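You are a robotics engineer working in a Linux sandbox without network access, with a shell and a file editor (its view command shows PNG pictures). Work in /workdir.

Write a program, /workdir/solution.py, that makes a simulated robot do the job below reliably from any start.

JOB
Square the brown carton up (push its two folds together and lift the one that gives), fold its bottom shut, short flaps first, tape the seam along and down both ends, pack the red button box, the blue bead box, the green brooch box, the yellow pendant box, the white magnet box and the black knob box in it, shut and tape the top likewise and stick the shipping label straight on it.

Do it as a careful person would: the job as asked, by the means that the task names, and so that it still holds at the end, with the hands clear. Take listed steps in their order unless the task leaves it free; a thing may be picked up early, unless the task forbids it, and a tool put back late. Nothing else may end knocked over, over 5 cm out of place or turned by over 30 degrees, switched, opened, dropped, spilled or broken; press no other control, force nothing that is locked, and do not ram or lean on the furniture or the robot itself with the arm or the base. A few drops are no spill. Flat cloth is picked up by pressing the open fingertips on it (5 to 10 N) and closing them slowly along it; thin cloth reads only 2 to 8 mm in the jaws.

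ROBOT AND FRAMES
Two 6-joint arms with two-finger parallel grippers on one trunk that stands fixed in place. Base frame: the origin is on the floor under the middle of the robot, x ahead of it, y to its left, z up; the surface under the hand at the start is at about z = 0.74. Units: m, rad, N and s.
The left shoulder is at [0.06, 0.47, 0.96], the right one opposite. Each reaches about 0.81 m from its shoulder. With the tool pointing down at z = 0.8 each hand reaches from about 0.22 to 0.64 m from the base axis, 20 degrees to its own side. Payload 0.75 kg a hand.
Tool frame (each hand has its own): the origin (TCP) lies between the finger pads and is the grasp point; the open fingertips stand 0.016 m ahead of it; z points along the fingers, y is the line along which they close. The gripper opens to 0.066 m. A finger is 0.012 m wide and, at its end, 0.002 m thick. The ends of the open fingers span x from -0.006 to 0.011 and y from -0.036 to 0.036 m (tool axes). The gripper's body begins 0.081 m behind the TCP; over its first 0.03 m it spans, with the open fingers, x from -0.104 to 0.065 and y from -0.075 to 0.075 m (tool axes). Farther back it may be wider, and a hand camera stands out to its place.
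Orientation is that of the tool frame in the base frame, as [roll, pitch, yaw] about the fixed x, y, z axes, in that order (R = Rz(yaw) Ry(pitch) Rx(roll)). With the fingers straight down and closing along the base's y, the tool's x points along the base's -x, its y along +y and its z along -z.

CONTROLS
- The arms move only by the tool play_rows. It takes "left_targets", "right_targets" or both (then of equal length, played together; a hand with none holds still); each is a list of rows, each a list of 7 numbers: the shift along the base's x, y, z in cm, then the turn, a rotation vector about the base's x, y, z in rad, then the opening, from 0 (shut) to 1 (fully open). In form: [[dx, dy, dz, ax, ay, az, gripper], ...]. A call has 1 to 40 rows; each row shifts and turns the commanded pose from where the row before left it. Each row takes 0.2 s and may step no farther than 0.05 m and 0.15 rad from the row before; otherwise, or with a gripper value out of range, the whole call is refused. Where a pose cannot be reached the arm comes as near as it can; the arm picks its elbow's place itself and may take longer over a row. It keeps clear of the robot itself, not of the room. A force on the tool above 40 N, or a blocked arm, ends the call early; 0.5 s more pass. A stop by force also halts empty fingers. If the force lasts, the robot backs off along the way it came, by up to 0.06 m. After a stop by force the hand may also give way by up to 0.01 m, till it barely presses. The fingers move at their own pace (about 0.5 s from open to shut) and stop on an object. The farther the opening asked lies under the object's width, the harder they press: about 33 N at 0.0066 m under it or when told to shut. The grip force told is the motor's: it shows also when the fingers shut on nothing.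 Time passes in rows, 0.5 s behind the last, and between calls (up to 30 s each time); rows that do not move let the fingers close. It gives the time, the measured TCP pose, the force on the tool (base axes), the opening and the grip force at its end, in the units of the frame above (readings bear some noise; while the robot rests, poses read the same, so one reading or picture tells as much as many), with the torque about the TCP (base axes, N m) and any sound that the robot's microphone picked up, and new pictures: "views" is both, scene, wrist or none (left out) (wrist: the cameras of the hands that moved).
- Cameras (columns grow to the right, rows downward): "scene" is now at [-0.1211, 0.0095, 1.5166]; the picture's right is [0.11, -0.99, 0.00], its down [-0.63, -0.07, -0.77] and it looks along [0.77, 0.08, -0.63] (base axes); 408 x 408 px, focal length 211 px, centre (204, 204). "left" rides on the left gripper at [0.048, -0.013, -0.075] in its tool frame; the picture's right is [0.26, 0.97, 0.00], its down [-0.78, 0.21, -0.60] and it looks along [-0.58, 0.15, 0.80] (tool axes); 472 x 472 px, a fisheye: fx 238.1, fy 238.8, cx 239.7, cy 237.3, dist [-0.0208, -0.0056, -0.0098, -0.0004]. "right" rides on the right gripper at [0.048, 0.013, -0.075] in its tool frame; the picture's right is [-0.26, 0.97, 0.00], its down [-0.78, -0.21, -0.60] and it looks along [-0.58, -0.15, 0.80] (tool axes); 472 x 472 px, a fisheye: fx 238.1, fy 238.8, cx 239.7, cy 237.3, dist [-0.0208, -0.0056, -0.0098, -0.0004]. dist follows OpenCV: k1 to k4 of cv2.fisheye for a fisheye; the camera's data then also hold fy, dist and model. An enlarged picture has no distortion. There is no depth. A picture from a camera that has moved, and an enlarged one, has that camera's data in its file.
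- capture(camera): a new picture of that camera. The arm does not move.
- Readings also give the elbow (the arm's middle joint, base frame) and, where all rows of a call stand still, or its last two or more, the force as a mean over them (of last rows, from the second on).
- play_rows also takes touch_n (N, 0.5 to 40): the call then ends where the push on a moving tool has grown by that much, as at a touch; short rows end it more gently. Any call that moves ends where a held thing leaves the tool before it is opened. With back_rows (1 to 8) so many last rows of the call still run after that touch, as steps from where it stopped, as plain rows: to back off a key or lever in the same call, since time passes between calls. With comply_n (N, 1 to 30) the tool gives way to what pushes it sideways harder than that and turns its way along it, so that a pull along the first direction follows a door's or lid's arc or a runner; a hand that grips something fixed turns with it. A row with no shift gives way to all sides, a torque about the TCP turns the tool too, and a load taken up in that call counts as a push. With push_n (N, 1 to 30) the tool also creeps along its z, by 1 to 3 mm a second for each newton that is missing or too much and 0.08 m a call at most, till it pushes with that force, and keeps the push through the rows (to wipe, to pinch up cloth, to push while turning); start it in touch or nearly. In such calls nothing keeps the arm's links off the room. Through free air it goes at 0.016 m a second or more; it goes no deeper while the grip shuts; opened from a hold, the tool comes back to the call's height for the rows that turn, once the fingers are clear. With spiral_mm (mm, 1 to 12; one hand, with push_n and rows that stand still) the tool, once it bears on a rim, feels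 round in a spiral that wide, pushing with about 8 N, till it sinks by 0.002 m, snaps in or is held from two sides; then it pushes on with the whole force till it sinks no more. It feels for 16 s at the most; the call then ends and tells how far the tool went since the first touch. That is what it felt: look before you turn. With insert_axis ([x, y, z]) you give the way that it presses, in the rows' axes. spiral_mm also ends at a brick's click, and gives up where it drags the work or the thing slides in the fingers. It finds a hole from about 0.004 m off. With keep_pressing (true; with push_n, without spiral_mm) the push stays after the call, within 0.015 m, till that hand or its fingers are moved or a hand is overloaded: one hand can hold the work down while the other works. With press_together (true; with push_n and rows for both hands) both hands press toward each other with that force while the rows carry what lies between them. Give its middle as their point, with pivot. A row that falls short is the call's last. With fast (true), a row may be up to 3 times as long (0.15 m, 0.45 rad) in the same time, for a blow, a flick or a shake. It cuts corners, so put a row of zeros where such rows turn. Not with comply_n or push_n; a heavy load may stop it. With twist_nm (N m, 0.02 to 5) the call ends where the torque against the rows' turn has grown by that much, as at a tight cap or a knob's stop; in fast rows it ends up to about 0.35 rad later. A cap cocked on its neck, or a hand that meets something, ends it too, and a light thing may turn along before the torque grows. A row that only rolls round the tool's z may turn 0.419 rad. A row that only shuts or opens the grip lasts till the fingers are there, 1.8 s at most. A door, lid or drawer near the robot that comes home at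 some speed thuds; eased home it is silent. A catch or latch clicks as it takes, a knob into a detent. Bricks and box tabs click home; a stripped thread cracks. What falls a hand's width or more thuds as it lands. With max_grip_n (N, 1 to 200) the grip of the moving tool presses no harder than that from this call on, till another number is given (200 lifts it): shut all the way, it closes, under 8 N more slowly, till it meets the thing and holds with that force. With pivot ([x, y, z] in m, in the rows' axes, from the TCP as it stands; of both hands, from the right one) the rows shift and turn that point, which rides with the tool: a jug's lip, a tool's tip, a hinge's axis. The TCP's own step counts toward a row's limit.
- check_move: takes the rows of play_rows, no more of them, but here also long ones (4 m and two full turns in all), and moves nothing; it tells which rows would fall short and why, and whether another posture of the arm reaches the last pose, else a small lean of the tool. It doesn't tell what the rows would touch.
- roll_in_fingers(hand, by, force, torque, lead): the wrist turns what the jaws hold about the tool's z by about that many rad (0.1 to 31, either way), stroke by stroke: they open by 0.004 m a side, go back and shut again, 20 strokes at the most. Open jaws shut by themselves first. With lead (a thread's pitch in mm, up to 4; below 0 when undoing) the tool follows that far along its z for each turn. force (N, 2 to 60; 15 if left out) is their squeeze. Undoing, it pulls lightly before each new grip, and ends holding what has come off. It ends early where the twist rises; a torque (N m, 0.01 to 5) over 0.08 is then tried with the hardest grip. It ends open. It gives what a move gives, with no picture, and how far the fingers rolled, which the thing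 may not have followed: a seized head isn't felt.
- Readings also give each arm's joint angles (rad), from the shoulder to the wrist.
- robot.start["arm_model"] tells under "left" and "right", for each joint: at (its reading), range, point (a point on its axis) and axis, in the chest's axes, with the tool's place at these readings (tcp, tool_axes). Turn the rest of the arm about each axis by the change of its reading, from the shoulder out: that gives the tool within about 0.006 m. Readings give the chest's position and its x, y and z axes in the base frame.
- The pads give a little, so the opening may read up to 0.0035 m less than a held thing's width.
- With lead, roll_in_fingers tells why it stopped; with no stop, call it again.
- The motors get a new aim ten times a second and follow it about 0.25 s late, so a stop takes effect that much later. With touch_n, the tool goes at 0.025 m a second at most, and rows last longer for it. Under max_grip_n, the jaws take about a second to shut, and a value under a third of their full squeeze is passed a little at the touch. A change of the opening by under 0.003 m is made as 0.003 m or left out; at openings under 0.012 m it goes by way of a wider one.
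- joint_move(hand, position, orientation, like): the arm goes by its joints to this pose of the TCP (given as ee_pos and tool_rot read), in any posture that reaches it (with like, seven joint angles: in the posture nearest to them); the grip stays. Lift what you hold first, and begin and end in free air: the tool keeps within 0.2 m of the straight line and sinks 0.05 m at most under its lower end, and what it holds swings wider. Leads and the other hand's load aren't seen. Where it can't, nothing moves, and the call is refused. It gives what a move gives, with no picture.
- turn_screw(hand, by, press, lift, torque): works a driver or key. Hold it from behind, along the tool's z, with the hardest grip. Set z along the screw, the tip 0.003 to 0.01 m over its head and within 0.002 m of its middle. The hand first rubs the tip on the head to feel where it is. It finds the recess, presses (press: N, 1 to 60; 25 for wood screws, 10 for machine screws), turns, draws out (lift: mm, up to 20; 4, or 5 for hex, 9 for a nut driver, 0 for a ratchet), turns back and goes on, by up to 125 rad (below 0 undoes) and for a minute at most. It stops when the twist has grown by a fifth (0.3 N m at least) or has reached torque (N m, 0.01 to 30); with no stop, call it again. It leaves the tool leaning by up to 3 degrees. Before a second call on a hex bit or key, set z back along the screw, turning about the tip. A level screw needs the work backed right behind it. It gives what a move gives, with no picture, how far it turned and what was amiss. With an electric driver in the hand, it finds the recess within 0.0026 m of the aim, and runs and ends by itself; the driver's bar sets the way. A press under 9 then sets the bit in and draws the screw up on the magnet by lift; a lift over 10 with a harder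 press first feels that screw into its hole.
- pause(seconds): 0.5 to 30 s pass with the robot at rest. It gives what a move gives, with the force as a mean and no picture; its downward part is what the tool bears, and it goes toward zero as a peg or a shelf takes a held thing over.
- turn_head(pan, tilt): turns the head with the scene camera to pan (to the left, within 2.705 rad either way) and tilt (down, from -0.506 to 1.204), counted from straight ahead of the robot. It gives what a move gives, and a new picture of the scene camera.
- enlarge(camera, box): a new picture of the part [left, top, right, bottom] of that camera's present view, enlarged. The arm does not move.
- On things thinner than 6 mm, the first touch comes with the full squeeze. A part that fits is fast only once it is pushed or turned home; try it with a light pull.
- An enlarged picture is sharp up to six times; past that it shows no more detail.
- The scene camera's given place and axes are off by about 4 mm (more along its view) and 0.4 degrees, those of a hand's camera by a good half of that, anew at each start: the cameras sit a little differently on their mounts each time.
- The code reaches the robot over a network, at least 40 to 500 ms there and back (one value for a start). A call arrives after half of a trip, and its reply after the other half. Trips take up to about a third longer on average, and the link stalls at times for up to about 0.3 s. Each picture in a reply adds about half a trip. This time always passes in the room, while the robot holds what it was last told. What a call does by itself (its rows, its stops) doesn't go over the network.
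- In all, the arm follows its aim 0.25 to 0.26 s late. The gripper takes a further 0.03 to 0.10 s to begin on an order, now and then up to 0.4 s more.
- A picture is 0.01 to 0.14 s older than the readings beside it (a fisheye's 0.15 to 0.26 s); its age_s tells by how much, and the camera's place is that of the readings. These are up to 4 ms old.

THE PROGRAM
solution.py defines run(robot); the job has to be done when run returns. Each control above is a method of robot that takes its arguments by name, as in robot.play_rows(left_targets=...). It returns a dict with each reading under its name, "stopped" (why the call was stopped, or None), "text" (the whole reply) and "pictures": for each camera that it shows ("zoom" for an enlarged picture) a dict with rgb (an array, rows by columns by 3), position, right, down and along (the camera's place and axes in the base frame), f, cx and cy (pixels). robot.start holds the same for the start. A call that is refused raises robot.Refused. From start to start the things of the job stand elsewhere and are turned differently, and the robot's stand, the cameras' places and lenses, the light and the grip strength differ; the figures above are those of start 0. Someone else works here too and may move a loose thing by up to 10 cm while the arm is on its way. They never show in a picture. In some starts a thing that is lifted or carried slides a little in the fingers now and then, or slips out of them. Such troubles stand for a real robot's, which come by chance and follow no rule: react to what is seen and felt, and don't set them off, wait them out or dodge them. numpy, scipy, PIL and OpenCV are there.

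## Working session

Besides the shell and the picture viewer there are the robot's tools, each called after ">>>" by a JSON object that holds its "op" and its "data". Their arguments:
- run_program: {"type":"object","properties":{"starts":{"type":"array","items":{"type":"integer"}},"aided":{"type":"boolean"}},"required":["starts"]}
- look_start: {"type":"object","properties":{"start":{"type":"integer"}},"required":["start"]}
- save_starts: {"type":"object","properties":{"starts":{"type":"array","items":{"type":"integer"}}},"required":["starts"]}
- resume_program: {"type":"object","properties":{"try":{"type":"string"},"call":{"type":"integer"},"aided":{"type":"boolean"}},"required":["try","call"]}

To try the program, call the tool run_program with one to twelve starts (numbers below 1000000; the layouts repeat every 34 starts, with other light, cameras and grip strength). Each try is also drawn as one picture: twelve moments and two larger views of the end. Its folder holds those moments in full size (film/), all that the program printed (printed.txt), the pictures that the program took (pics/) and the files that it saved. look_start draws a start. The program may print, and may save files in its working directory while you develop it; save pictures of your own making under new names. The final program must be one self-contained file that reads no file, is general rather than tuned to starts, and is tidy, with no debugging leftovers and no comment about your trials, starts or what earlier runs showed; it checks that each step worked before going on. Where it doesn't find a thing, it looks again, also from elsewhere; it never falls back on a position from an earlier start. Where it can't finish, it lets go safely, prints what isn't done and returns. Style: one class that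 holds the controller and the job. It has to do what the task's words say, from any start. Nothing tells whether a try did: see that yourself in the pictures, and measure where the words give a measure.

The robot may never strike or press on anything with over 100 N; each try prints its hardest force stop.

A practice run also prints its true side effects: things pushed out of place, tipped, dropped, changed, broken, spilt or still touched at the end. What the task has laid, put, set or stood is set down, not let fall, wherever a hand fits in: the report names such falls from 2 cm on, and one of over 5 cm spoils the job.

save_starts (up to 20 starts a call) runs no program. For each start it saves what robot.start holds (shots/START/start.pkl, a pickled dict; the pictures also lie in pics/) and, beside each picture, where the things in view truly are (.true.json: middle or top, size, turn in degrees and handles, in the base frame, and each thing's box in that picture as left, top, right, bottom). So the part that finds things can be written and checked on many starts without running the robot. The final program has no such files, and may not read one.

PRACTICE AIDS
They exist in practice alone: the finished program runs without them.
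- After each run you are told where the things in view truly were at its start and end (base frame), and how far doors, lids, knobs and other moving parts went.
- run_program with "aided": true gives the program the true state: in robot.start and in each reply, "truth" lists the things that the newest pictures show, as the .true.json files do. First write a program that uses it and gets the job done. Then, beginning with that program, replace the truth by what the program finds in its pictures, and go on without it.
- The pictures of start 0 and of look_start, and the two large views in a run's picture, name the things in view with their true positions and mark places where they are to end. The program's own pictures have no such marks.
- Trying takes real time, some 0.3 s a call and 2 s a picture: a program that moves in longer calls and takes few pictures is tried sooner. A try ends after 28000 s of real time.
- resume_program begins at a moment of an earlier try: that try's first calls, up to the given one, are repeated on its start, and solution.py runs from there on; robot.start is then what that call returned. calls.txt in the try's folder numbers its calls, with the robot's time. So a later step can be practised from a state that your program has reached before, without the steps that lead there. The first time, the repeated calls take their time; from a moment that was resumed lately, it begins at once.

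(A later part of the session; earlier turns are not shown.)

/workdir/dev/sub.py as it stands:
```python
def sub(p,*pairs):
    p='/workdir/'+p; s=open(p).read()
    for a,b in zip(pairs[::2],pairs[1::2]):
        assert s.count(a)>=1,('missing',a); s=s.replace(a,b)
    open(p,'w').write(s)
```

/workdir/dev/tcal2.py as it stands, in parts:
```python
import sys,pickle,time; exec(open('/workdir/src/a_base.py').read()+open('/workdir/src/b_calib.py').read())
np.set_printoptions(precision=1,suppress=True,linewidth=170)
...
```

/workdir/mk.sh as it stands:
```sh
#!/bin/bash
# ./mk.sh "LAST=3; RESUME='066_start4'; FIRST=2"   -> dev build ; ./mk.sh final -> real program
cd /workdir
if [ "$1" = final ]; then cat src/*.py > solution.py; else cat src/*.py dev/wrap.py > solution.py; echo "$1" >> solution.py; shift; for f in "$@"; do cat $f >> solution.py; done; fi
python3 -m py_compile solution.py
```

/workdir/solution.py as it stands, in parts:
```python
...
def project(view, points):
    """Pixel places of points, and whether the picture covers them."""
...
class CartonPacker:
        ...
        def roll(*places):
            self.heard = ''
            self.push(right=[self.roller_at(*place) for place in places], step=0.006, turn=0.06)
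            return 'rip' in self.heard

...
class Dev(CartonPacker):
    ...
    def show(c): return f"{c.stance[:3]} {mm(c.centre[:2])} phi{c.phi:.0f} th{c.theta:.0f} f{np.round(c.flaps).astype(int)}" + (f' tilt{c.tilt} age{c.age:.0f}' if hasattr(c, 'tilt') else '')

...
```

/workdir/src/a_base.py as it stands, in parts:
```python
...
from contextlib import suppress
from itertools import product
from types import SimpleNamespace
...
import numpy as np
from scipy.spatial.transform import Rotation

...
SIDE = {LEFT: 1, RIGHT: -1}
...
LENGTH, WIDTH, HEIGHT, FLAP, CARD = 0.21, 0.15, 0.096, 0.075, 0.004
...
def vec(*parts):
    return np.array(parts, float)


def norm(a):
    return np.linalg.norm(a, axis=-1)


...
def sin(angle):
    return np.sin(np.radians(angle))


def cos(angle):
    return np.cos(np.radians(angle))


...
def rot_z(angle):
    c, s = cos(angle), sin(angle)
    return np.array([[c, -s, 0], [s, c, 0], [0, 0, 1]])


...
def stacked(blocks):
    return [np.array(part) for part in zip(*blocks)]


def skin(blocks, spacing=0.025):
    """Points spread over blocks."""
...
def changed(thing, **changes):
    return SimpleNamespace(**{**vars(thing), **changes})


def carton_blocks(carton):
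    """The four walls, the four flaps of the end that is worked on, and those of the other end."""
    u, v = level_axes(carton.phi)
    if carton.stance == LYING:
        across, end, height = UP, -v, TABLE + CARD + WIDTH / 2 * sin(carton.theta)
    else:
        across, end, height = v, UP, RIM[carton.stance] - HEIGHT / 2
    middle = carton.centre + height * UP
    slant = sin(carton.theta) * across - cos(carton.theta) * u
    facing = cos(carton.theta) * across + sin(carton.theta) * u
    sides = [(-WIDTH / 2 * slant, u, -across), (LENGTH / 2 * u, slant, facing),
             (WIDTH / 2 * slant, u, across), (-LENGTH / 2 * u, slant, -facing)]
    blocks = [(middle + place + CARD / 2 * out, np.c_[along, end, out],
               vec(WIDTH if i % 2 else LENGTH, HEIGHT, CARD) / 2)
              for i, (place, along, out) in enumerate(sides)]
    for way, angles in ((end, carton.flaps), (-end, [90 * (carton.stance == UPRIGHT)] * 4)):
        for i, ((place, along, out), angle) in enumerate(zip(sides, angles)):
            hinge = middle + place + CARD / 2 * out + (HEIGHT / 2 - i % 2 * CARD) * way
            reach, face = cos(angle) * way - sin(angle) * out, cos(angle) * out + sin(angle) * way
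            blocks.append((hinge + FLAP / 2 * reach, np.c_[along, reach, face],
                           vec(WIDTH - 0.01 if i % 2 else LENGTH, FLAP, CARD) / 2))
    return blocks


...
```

View /workdir/v.png

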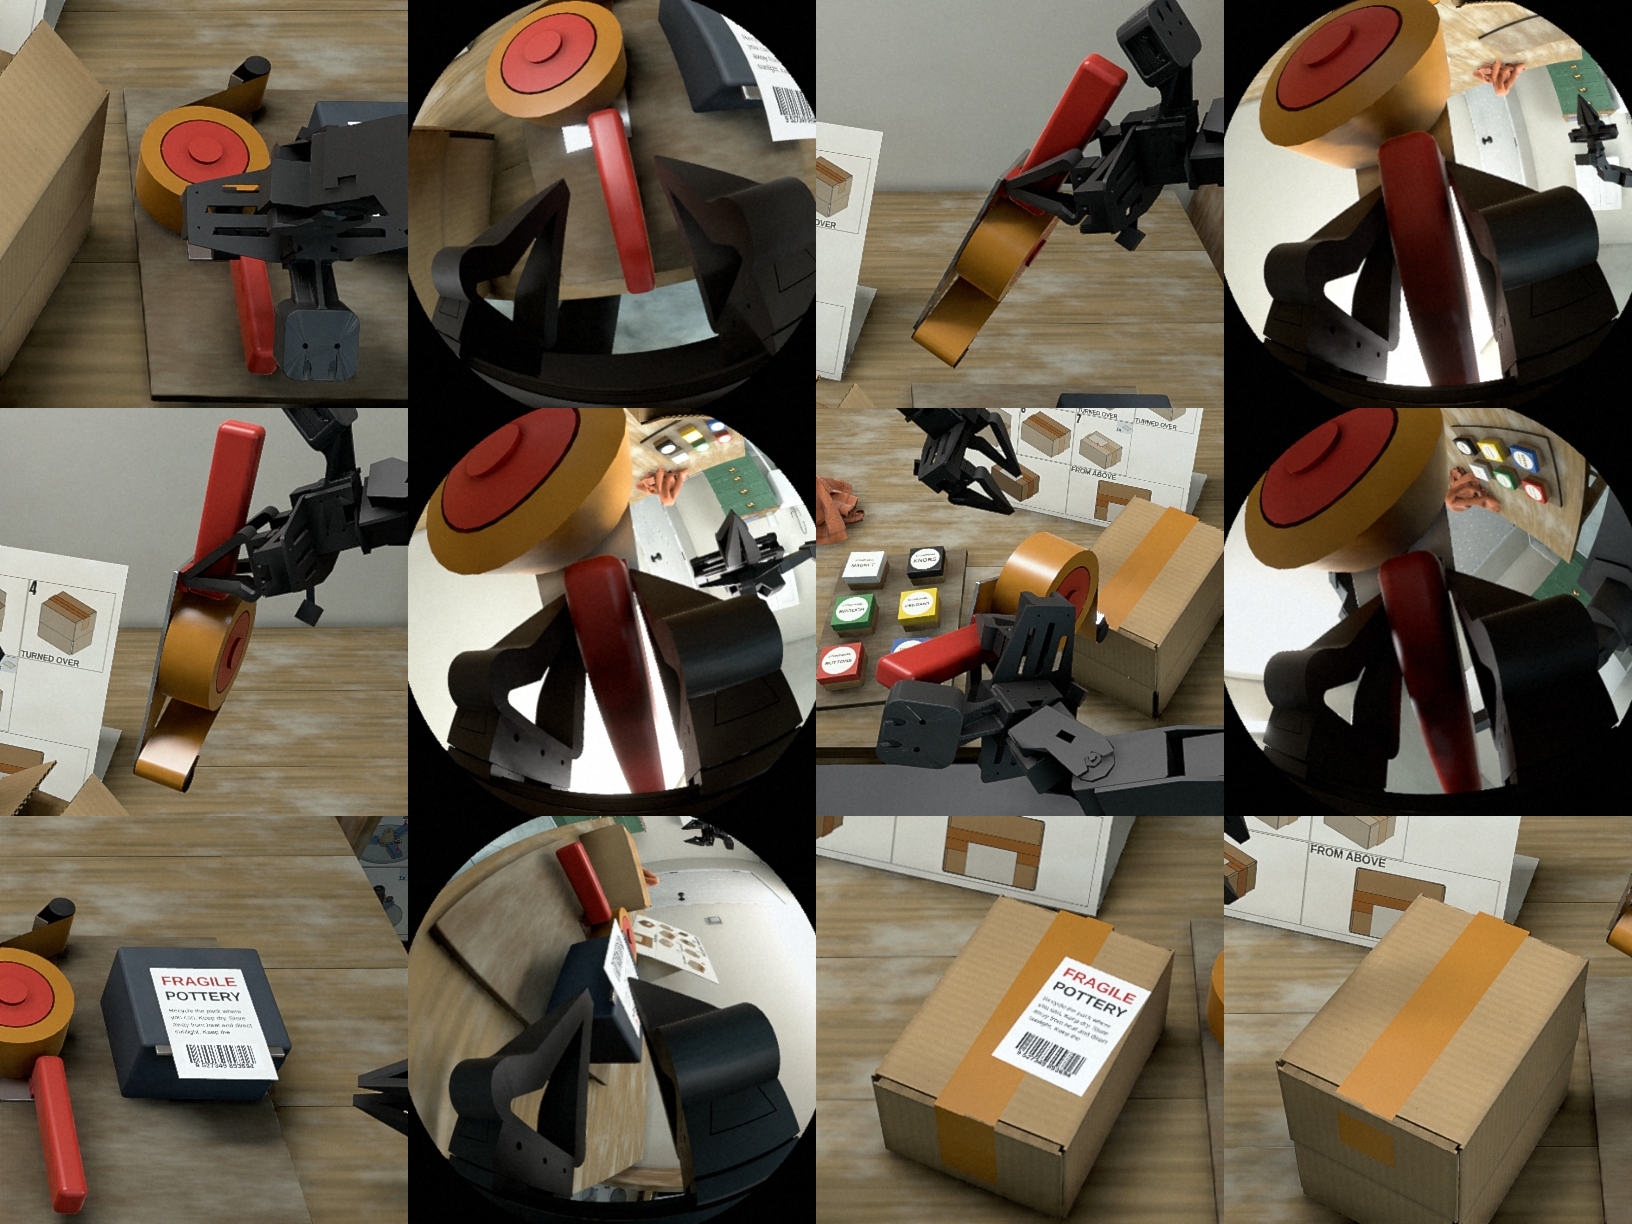

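```bash
cd /workdir && cat > src/c_vision.py <<'E'
# ---------------------------------------------------------------- finding things
# A thing is found by laying the edges of its shape, some blocks and rings, on those of a picture.

DIRECTIONS = 12
# The twelve edges of a unit block: the axis each runs along and the side of the block it is on.
EDGE_AXES = np.repeat(np.eye(3), 4, 0)
EDGE_SIDES = np.array([np.roll((0, a, b), axis) for axis in range(3) for a, b in product((1, -1), repeat=2)])


def with_edges(view, in_the_way):
    """The view with a map of edge strength for each direction, blank where some blocks hide the picture."""
    clear = np.ones(view.rgb.shape[:2], np.uint8)
    for part in in_the_way:
        points = skin([part], 0.02)
        points = points[(points - view.position) @ view.axes[:, 2] > 0.01]
        if len(points):
            cv2.fillConvexPoly(clear, cv2.convexHull(project(view, points)[0].astype(np.int32)), 0)
    clear = cv2.erode(clear, np.ones((11, 11)))
    shade = np.log(view.rgb.astype(np.float32) + 25)
    shade = cv2.GaussianBlur(3 * shade - 2 * shade.mean(2, keepdims=True), (0, 0), 1.1)
    down, right = np.gradient(shade, axis=(0, 1))
    rows, columns = np.indices((13, 13)) - 6
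    edges = []
    for angle in np.arange(DIRECTIONS + 1) * 180 / DIRECTIONS:
        c, s = float(cos(angle)), float(sin(angle))
        streak = np.exp(-((c * columns + s * rows) / 4.5) ** 2 - ((c * rows - s * columns) / 0.8) ** 2)
        slope = norm(cv2.filter2D(c * down - s * right, -1, streak / streak.sum()))
        strength = slope / (slope + 0.05)
        edges.append((strength - cv2.blur(strength, (25, 25))) * clear)
    return changed(view, edges=np.array(edges), clear=clear)


def seen_from(eye, points, blocks):
    """Which points no block hides."""
    centres, axes, halves = stacked(blocks)
    start = (eye - centres)[:, None] @ axes
    ray = (points - eye) @ axes + 1e-9
    middle, half = -start / ray, np.abs(np.maximum(halves[:, None] - 0.0007, 0) / ray)
    return ((middle - half).max(2) >= np.minimum((middle + half).min(2), 1)).all(0)


def outline(shape, eye, spacing=0.012):
    """The edges of a shape that can be seen, as the middles and the spans of short pieces."""
    blocks, rings = shape
    centres, axes, halves = stacked(blocks)
    facing = (EDGE_SIDES * ((eye - centres)[:, None] @ axes) > halves[:, None]).any(2)
    middles = (centres[:, None] + (EDGE_SIDES * halves[:, None]) @ axes.transpose(0, 2, 1))[facing]
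    spans = ((2 * EDGE_AXES * halves[:, None]) @ axes.transpose(0, 2, 1))[facing]
    counts = np.round(norm(spans) / spacing).astype(int)
    edge = np.repeat(np.arange(len(counts)), counts)
    spans = spans[edge] / counts[edge, None]
    middles = middles[edge] + (np.arange(len(edge)) - (np.cumsum(counts) - (counts + 1) / 2)[edge])[:, None] * spans
    for centre, own, radius in rings:
        angles = np.linspace(0, 360, int(2 * np.pi * radius / spacing) + 9)
        corners = centre + radius * np.c_[cos(angles), sin(angles)] @ own[:, :2].T
        middles, spans = np.r_[middles, (corners[1:] + corners[:-1]) / 2], np.r_[spans, np.diff(corners, axis=0)]
    seen = seen_from(eye, middles, blocks)
    return middles[seen], spans[seen]


def edge_cells(view, middles, spans):
    """Where pieces of edge lie in the view's edge maps, their spans in pixels and whether they show."""
    pixels, inside = project(view, middles)
    runs = project(view, middles + spans)[0] - pixels
    direction = np.arctan2(runs[..., 1], runs[..., 0]) / np.pi % 1 * DIRECTIONS
    return np.stack([direction, pixels[..., 1], pixels[..., 0]]) * inside, runs, inside


def match(view, shape):
    """The summed and the mean edge strength along a shape's outline; edges that coincide count once."""
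    cells, runs, inside = edge_cells(view, *outline(shape, view.position))
    shown = inside & (view.clear[tuple(cells[1:].round().astype(int))] > 0)
    cells, runs = cells[:, shown], runs[shown] @ (1, 1j) + 1e-6
    places, lengths = cells[2] + 1j * cells[1], np.abs(runs)
    apart = (places[:, None] - places) / runs
    twins = (np.maximum(1 - np.abs(apart.real), 0) * np.maximum(1 - np.abs(apart.imag) * lengths / 6, 0)
             * (runs[:, None] / runs * lengths / lengths[:, None]).real ** 2)
    weights = np.sqrt(lengths) / twins.sum(1)
    total = weights @ map_coordinates(view.edges, cells, order=1)
    return total, total / (weights.sum() + 10)


def likely_places(view, thing, shape_of, slack, swing, step):
    """The thing shifted and turned over a grid: its places with their scores, best first and apart."""
    middles, spans = outline(shape_of(thing), view.position, 0.018)
    reach = np.abs(middles - thing.centre)[:, :2].max()
    blur = 1 + int(step * view.focal[0] / norm(middles.mean(0) - view.position))
    edges = np.array([cv2.dilate(layer, np.ones((blur | 1,) * 2)) for layer in view.edges])
    line = np.arange(-int(slack / step), int(slack / step) + 1) * step
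    shifts = np.array([(x, y, 0) for x, y in product(line, line)])
    turns = np.linspace(-swing, swing, 2 * int(np.radians(swing) * reach / step) + 1) if swing else [0]
    scores = []
    for turn in turns:
        cells, _, inside = edge_cells(view, (middles - thing.centre) @ rot_z(turn).T + thing.centre + shifts[:, None],
                                      spans @ rot_z(turn).T)
        scores.append((edges[tuple(cells.round().astype(int))] * inside).mean(1))
    turns, scores = np.array(turns)[np.argmax(scores, 0)], np.max(scores, 0)
    while scores.max() > -1:
        best = scores.argmax()
        yield scores[best], changed(thing, centre=thing.centre + shifts[best], phi=thing.phi + turns[best])
        scores[norm(shifts - shifts[best]) < 0.02] = -1


def climb(score, values, steps):
    """Change one value at a time, in ever smaller steps, as long as the score grows."""
    best = score(values)
    for scale in (1, 1, 0.5, 0.25):
        for change in np.diag(scale * steps)[steps > 0]:
            for sign in (1, -1):
                before = best
                for _ in range(4):
                    trial = score(values + sign * change)
                    if trial <= best:
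                        break
                    best, values = trial, values + sign * change
                if best > before:
                    break
    return values


def fit_place(view, thing, shape_of):
    """The thing at the place and heading nearby that fit best, with the `quality` of that fit."""
    def moved(values):
        return changed(thing, centre=thing.centre + vec(*values[:2], 0), phi=thing.phi + values[2])

    thing = moved(climb(lambda values: match(view, shape_of(moved(values)))[0], np.zeros(3), vec(0.002, 0.002, 2)))
    return changed(thing, quality=match(view, shape_of(thing))[1])


def carton_shape(carton):
    return carton_blocks(carton), []


def fit_carton(view, expected, slack, theta_slack, flap_slack):
    """The carton whose place, squareness and flaps fit best within so much of those expected."""
    def carton(values):
        return changed(expected, centre=vec(*values[:2], 0), phi=values[2], theta=values[3], flaps=list(values[4:]))

    def score(values):
        if (np.abs(values[3:] - (expected.theta, *expected.flaps)) > (theta_slack, *[flap_slack] * 4)).any() or values[3] < 1.9:
            return -np.inf
        return match(view, carton_shape(carton(values)))[0] - 0.03 * np.abs(values[4:] - expected.flaps).sum()

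    thetas = [expected.theta] + [theta for theta in range(2, 110, 7) if 5 < abs(theta - expected.theta) < theta_slack]
    step = np.clip(slack / 12, 0.004, 0.007)
    places = sorted((place for theta in thetas for place in islice(likely_places(
        view, changed(expected, theta=theta), carton_shape, slack, min(45, 400 * slack), step), 2)), key=lambda place: -place[0])
    fits = []
    for rough, place in places[:3]:
        if rough > 0.85 * places[0][0] or not fits:
            values = vec(*place.centre[:2], place.phi, place.theta, *place.flaps)
            values = climb(score, values, vec(0.003, 0.003, 1.5, 2 * (theta_slack > 0), 0, 0, 0, 0))
            if flap_slack:
                for flap, angle in enumerate(expected.flaps):
                    angles = np.arange(angle - flap_slack, min(angle + flap_slack, 92), 3)
                    values = max((values + (a - angle) * np.eye(8)[4 + flap] for a in angles), key=score)
                values = climb(score, values, vec(0.002, 0.002, 1, 2 * (theta_slack > 0), 3, 3, 3, 3))
            fits.append(values)
    found = carton(max(fits, key=score))
    return changed(found, quality=match(view, carton_shape(found))[1])


E
python3 - <<'E'
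import sys; sys.path.insert(0,'dev')
from sub import sub
sub('src/a_base.py',"from itertools import product","from itertools import islice, product","from scipy.spatial","from scipy.ndimage import map_coordinates\nfrom scipy.spatial")
E
cat > dev/vis.py <<'E'
import sys,pickle,glob,time; sys.path.insert(0,'/workdir')
import solution as S
from solution import *
cv2.setNumThreads(1)
def load(run): return pickle.load(open(f'/workdir/runs/{run}/data.pkl','rb'))
def raw(e,k=0):
    v=e['views'][k]; return changed(v,rgb=cv2.imdecode(v.rgb,1))
def view_of(e,k=0,noload=False):
    body=[b for h in SIDE for b in (e['body'][h][:11]+e['body'][h][-1:] if noload else e['body'][h])]
    return with_edges(raw(e,k),body)
def draw(v,*shapes,k=2):
    im=cv2.resize(v.rgb[...,::-1],None,fx=k,fy=k,interpolation=cv2.INTER_CUBIC)
    if hasattr(v,'clear'): im[cv2.resize(v.clear,None,fx=k,fy=k)==0,0]=160
    for sh,col in zip(shapes,((0,255,0),(255,0,255))):
        m,s=outline(sh,v.position); a,b=project(v,m-.2*s)[0],project(v,m+.2*s)[0]
        for p,q in zip(a,b): cv2.line(im,tuple(int(x) for x in ((p+.5)*k-.5).round()),tuple(int(x) for x in ((q+.5)*k-.5).round()),col,1)
    return im
def sheet(ims,n=3):
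    ims=[cv2.resize(i,ims[0].shape[1::-1]) for i in ims]; n=min(n,len(ims))
    while len(ims)%n: ims.append(ims[0]*0)
    cv2.imwrite('/workdir/v.png',np.vstack([np.hstack(ims[i:i+n]) for i in range(0,len(ims),n)]))
E
./mk.sh "LAST=99"; python3 - <<'E'
import sys; sys.path.insert(0,'/workdir/dev')
from vis import *
d=load('075_start19'); ims=[]
for i in (5,9,16,35):
    e=d[i]; t0=time.time(); v=view_of(e); t1=time.time(); f=fit_carton(v,e['prior'],*e['slack']); print(i,Dev.show(f)[:50],'|',Dev.show(e['truth']),round(f.quality,3),round(t1-t0,2),round(time.time()-t1,2))
    ims.append(draw(v,carton_shape(f))[80:700,60:760])
sheet(ims,2)
E
```

```text
5 lyi [364  78] phi93 th2 f[0 0 0 0] tilt[1 0 1] age | lyi [361  78] phi93 th2 f[0 0 0 0] tilt[1 1 1] age0 0.231 0.26 0.21
9 inv [391  20] phi90 th81 f[0 0 0 0] tilt[1 1 1] ag | inv [384  18] phi90 th82 f[0 0 0 0] tilt[1 1 2] age0 0.242 0.25 0.87
16 inv [391  27] phi152 th89 f[50 86 52 88] tilt[1 1  | inv [388  24] phi151 th89 f[48 88 51 87] tilt[1 1 1] age0 0.243 0.27 1.06
35 upr [363  47] phi88 th91 f[-33   0 -33   0] tilt[0 | upr [360  46] phi88 th91 f[-35   0 -34   0] tilt[1 0 1] age0 0.262 0.29 0.24
```

View /workdir/v.png

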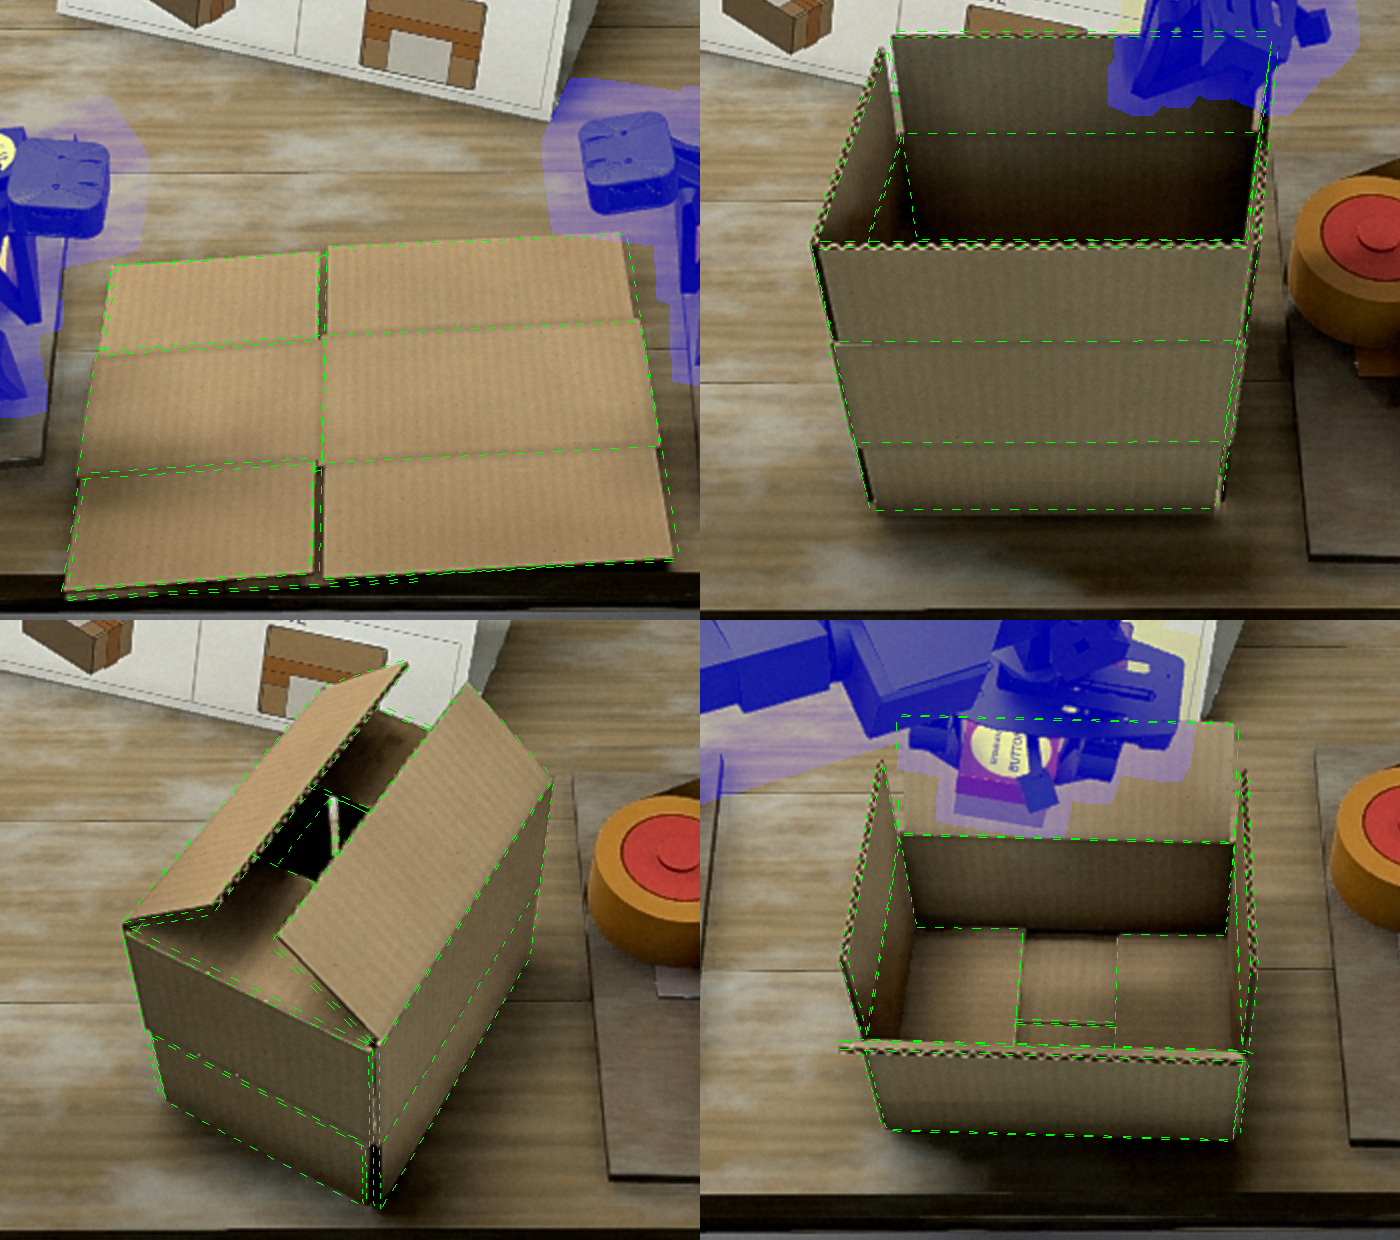

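```bash
cd /workdir && python3 - <<'E'
import sys; sys.path.insert(0,'dev')
from sub import sub
sub('src/a_base.py',"WIDTH - 0.01 if i % 2 else LENGTH, FLAP","WIDTH - 0.01 if i % 2 else LENGTH - 0.006, FLAP")
E
./mk.sh "LAST=99"; cat > dev/ev.py <<'E'
"""python3 dev/ev.py RUN...: carton fits against truth"""
from vis import *
from multiprocessing import Pool
def one(run):
    out=[]
    for i,e in enumerate(load(run)):
        if e['kind']!='carton' or not hasattr(e['truth'],'seen') or e['truth'].age>1: continue
        t0=time.time(); f=fit_carton(view_of(e),e['prior'],*e['slack']); t=e['truth']
        df=[(a-b)*s*(e['slack'][2]>0) for a,b,s in zip(f.flaps,t.flaps,t.seen)]
        out.append((run,i,e['tag'].split(':')[0]+('*' if 'approach' in e['tag'] else '')+t.stance[0],np.r_[1000*(f.centre-t.centre)[:2],f.phi-t.phi,f.theta-t.theta,df,f.quality*100,time.time()-t0]))
    if out:
        m=np.median([o[3][:3] for o in out],0); print(run,m.round(1),end='; ',flush=True)
        for o in out: o[3][:3]-=m
    return out
R=sum(Pool(2).map(one,sys.argv[1:],1),[]); print()
for tag in dict.fromkeys(o[2] for o in R):
    A=np.array([o[3] for o in R if o[2]==tag]); print(f'{tag:20}',len(A),'mean',A[:,:2].mean(0).round().astype(int),'max',np.abs(A[:,:8]).max(0).round().astype(int),f'q{A[:,8].min():.0f} {A[:,9].max():.1f}s')
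for o in R:
    if (np.abs(o[3][:8])>(7,7,3,4,12,15,12,99)).any(): print(*o[:3],o[3].round().astype(int))
E
timeout 580 python3 dev/ev.py 072_start4 075_start{0,6,13,15,18,19} 073_start{0,13,18,19,15} 074_start{15,19} 067_start4 | sed 's/  */ /g'
```

```text
072_start4 [0.8 0.9 0.4]; 075_start0 [1. 2.9 0.6]; 075_start6 [-2.5 -5.5 -0.4]; 075_start15 [ 9.4 -0. -0.1]; 075_start13 [-1. 1.5 0.1]; 075_start18 [-5.6 2.4 0.2]; 073_start0 [-0.8 3.3 0.2]; 075_start19 [3.2 1.6 0.4]; 073_start13 [-0.1 0.9 -0.1]; 073_start19 [3.5 0.1 0.3]; 073_start15 [10. -0.6 -0.1]; 074_start15 [ 8.8 -0.1 -0.1]; 073_start18 [-6.4 1.7 -0.1]; 074_start19 [4.2 1.5 0.3]; 
crease_left_flapi 10 mean [4 0] max [ 9 2 4 3 3 56 6 11] q16 1.3s
fold_flapsi 8 mean [ 2 -1] max [ 3 3 1 3 4 10 55 50] q21 1.3s
shift_carton*i 13 mean [1 0] max [2 1 1 0 0 0 0 0] q20 0.5s
shift_cartoni 13 mean [1 0] max [4 2 1 3 0 0 0 0] q18 0.6s
crease_long_flaps*i 8 mean [0 1] max [2 1 1 0 0 0 0 0] q21 0.6s
crease_long_flapsi 8 mean [0 1] max [0 1 0 0 1 2 2 1] q23 1.4s
lay_tape*i 8 mean [0 0] max [1 1 0 0 0 0 0 0] q20 0.6s
lay_tapei 12 mean [1 0] max [ 4 1 0 0 5 11 26 45] q20 1.2s
roll_over*i 5 mean [0 0] max [0 1 1 0 0 0 0 0] q18 0.5s
lay_on_sidel 5 mean [-1 0] max [2 1 0 0 0 0 0 0] q17 0.8s
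roll_over*l 5 mean [-1 0] max [2 0 1 0 0 0 0 0] q17 0.5s
set_uprightu 5 mean [1 0] max [3 1 2 2 0 0 0 0] q16 0.9s
spread_flaps*u 5 mean [-1 0] max [1 0 0 0 0 0 0 0] q19 0.5s
spread_flapsu 5 mean [0 0] max [ 1 1 0 0 1 1 6 20] q24 1.5s
pack_box*u 25 mean [2 1] max [49 16 0 0 0 0 0 0] q9 0.6s
straighten_flaps*u 4 mean [0 0] max [0 1 0 0 0 0 0 0] q21 0.5s
straighten_flapsu 4 mean [-1 0] max [2 1 0 0 2 4 1 1] q17 0.9s
crease_left_flapu 4 mean [ 1 -1] max [ 3 1 2 2 2 1 1 20] q21 1.1s
fold_flapsu 4 mean [1 0] max [ 2 1 0 0 2 9 54 6] q25 1.1s
shift_carton*u 6 mean [0 0] max [1 0 0 0 0 0 0 0] q21 0.5s
shift_cartonu 6 mean [0 1] max [1 1 0 0 0 0 0 0] q22 0.5s
crease_long_flaps*u 4 mean [0 1] max [1 1 0 0 0 0 0 0] q22 0.5s
crease_long_flapsu 4 mean [0 1] max [2 1 0 0 1 3 2 1] q23 1.0s
lay_tape*u 4 mean [-1 1] max [2 1 0 0 0 0 0 0] q21 0.5s
lay_tapeu 6 mean [1 0] max [ 3 1 0 0 5 3 28 10] q20 1.4s
stick_label*u 3 mean [-1 0] max [1 1 0 0 0 0 0 0] q17 0.5s
check_labelu 3 mean [0 0] max [1 1 0 0 0 0 0 0] q21 0.5s
slide_flat*l 28 mean [ 7 -12] max [ 52 122 25 0 0 0 0 0] q2 0.7s
slide_flatl 16 mean [0 0] max [2 1 1 0 0 0 0 0] q25 1.1s
crack_open*l 16 mean [-1 0] max [2 1 1 0 0 0 0 0] q25 0.6s
crack_openl 12 mean [0 0] max [8 4 3 6 0 0 0 0] q14 11.0s
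square_upl 12 mean [-1 0] max [3 2 0 2 0 0 0 0] q24 10.8s
stand_up*l 9 mean [1 0] max [3 1 0 0 0 0 0 0] q25 0.5s
stand_upi 9 mean [4 1] max [6 1 2 1 0 0 0 0] q19 1.7s
splay_flapsi 6 mean [5 1] max [ 8 1 0 1 8 2 10 2] q16 1.1s
072_start4 1 fold_flapsi [ 3 -1 0 -1 -2 0 -12 4 26 1]
072_start4 12 lay_tapei [ 0 0 0 0 -4 2 -25 -3 22 1]
072_start4 33 pack_box*u [49 16 0 0 0 0 0 0 9 1]
072_start4 48 lay_tapeu [ 0 0 0 0 -4 0 -26 3 24 1]
075_start0 2 slide_flat*l [-21 -83 0 0 0 0 0 0 10 1]
075_start0 26 lay_tapei [ 0 1 0 0 -4 0 -24 0 20 1]
075_start13 2 slide_flat*l [ 11 14 -10 0 0 0 0 0 2 1]
075_start13 12 fold_flapsi [ 1 0 1 0 0 2 -55 3 25 1]
075_start13 23 lay_tapei [ 0 0 0 0 -5 -9 -26 2 22 1]
075_start13 48 fold_flapsu [ 0 0 0 0 -1 5 -54 6 25 1]
075_start13 59 lay_tapeu [ -1 0 0 0 -5 -3 -28 10 23 1]
075_start15 2 slide_flat*l [ 14 -106 20 0 0 0 0 0 3 1]
075_start15 11 crease_left_flapi [ 9 -2 -2 -3 -2 56 -4 -11 16 1]
075_start18 2 slide_flat*l [ 20 102 -24 0 0 0 0 0 4 1]
075_start18 11 crease_left_flapi [ 5 0 4 -2 -2 -3 -4 3 19 1]
075_start18 23 lay_tapei [ 0 1 0 0 -4 -4 -26 -3 22 1]
075_start19 2 slide_flat*l [ 10 -38 1 0 0 0 0 0 14 1]
075_start19 10 splay_flapsi [ 8 1 0 1 -7 0 1 -2 19 1]
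075_start19 24 lay_tapei [ 0 1 0 0 -4 6 -26 1 21 1]
075_start19 61 lay_tapeu [ 0 0 0 0 -4 0 -27 3 22 1]
073_start0 2 slide_flat*l [-19 -79 -1 0 0 0 0 0 11 1]
073_start13 2 slide_flat*l [ 38 40 -25 0 0 0 0 0 2 1]
073_start18 2 slide_flat*l [ 39 122 -9 0 0 0 0 0 3 1]
073_start19 2 slide_flat*l [ 10 -37 1 0 0 0 0 0 14 0]
073_start15 2 slide_flat*l [ 52 -110 12 0 0 0 0 0 4 1]
074_start15 2 slide_flat*l [ 51 -109 6 0 0 0 0 0 3 1]
074_start15 10 crease_left_flapi [ 5 0 0 0 0 42 -1 -1 22 1]
074_start19 2 slide_flat*l [ 9 -38 1 0 0 0 0 0 14 0]
074_start19 6 crack_openl [ 8 4 3 6 0 0 0 0 14 2]
074_start19 14 fold_flapsi [ 2 -2 1 -3 0 -3 -12 4 21 1]
074_start19 27 lay_tapei [ 0 1 0 0 -5 -11 -26 -45 20 1]
```

```bash
cd /workdir && python3 - <<'E'
import sys; sys.path.insert(0,'dev')
from sub import sub
sub('src/c_vision.py','''    """The summed and the mean edge strength along a shape's outline; edges that coincide count once."""''',
'''    """How much speaks for a shape, and the mean edge strength on its outline; edges that coincide count once."""''',
"    return total, total / (weights.sum() + 10)","    return total - FAINT * weights.sum(), total / (weights.sum() + 10)",
"DIRECTIONS = 12","DIRECTIONS, FAINT = 12, 0.11",
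'''        cells, _, inside = edge_cells(view, (middles - thing.centre) @ rot_z(turn).T + thing.centre + shifts[:, None],
                                      spans @ rot_z(turn).T)
        scores.append((edges[tuple(cells.round().astype(int))] * inside).mean(1))
''','''        points = (middles - thing.centre) @ rot_z(turn).T + thing.centre
        direction = edge_cells(view, points, spans @ rot_z(turn).T)[0][0].round().astype(int)
        pixels, inside = project(view, points + shifts[:, None])
        columns, rows = (pixels.T * inside.T + 0.5).astype(int)
        scores.append((edges[direction, rows.T, columns.T] * inside).mean(1))
''',"np.stack([direction, pixels[..., 1], pixels[..., 0]]) * inside, runs","np.stack([direction, *pixels.T[::-1] * inside]), runs",
"np.clip(slack / 12, 0.004, 0.007)","np.clip(slack / 6, 0.004, 0.008)")
sub('dev/ev.py',"        t0=time.time();","""        if 'crease_left' in e['tag']: e['slack']=(.02,10,60)
        if norm(e['prior'].centre-e['truth'].centre)>.035: e['slack']=(.13,*e['slack'][1:])
        if os.environ.get('ONLY') and not re.search(os.environ['ONLY'],e['tag']): continue
        t0=time.time();""","from multi","import re; exec(os.environ.get('SET',''),vars(S))\nfrom multi")
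E
./mk.sh "LAST=99"; ONLY="flap|slide|crack|square|pack" timeout 580 python3 dev/ev.py 072_start4 075_start{0,6,13,15,18,19} 073_start{0,13,18,19,15} 074_start{15,19} | sed 's/  */ /g' | tail -n +2 | grep -v "flaps\*"
```

```text
crease_left_flapi 10 mean [5 0] max [ 9 2 4 3 4 82 3 6] q16 1.7s
fold_flapsi 8 mean [ 2 -1] max [ 3 2 1 3 4 10 55 12] q23 1.3s
crease_long_flapsi 8 mean [1 1] max [1 1 1 0 1 2 2 2] q23 1.3s
spread_flapsu 5 mean [0 0] max [0 1 0 0 2 1 6 1] q27 1.4s
pack_box*u 25 mean [0 0] max [1 0 0 0 0 0 0 0] q20 1.5s
straighten_flapsu 4 mean [0 0] max [2 0 0 0 1 2 2 1] q16 0.8s
crease_left_flapu 4 mean [ 0 -1] max [ 2 1 1 1 0 1 1 20] q22 1.5s
fold_flapsu 4 mean [1 0] max [ 1 1 0 0 1 9 54 1] q25 1.1s
crease_long_flapsu 4 mean [0 1] max [2 1 0 0 0 3 2 0] q23 1.0s
slide_flat*l 28 mean [0 0] max [2 2 1 0 0 0 0 0] q23 1.7s
slide_flatl 16 mean [0 0] max [2 1 0 0 0 0 0 0] q25 0.5s
crack_open*l 16 mean [0 0] max [2 1 0 0 0 0 0 0] q25 0.5s
crack_openl 12 mean [1 1] max [16 9 5 2 0 0 0 0] q15 1.9s
square_upl 12 mean [0 0] max [2 1 0 3 0 0 0 0] q24 2.4s
splay_flapsi 6 mean [6 1] max [10 1 0 1 9 2 10 2] q16 1.2s
072_start4 1 fold_flapsi [ 3 -1 0 -1 -2 0 -12 3 26 1]
075_start0 12 splay_flapsi [10 0 0 0 -9 0 2 0 18 1]
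075_start6 10 crease_left_flapi [ 8 0 3 0 -4 -2 -1 3 19 2]
075_start13 12 fold_flapsi [ 2 0 1 0 0 1 -55 2 25 1]
075_start13 48 fold_flapsu [ 1 0 0 0 -1 5 -54 1 25 1]
075_start15 11 crease_left_flapi [ 9 -2 -2 -3 -2 82 -3 -6 16 2]
075_start18 11 crease_left_flapi [ 6 0 4 -2 -1 -3 -3 3 19 2]
075_start19 10 splay_flapsi [ 8 1 0 0 -7 0 1 2 19 1]
074_start19 6 crack_openl [16 9 5 0 0 0 0 0 15 1]
```

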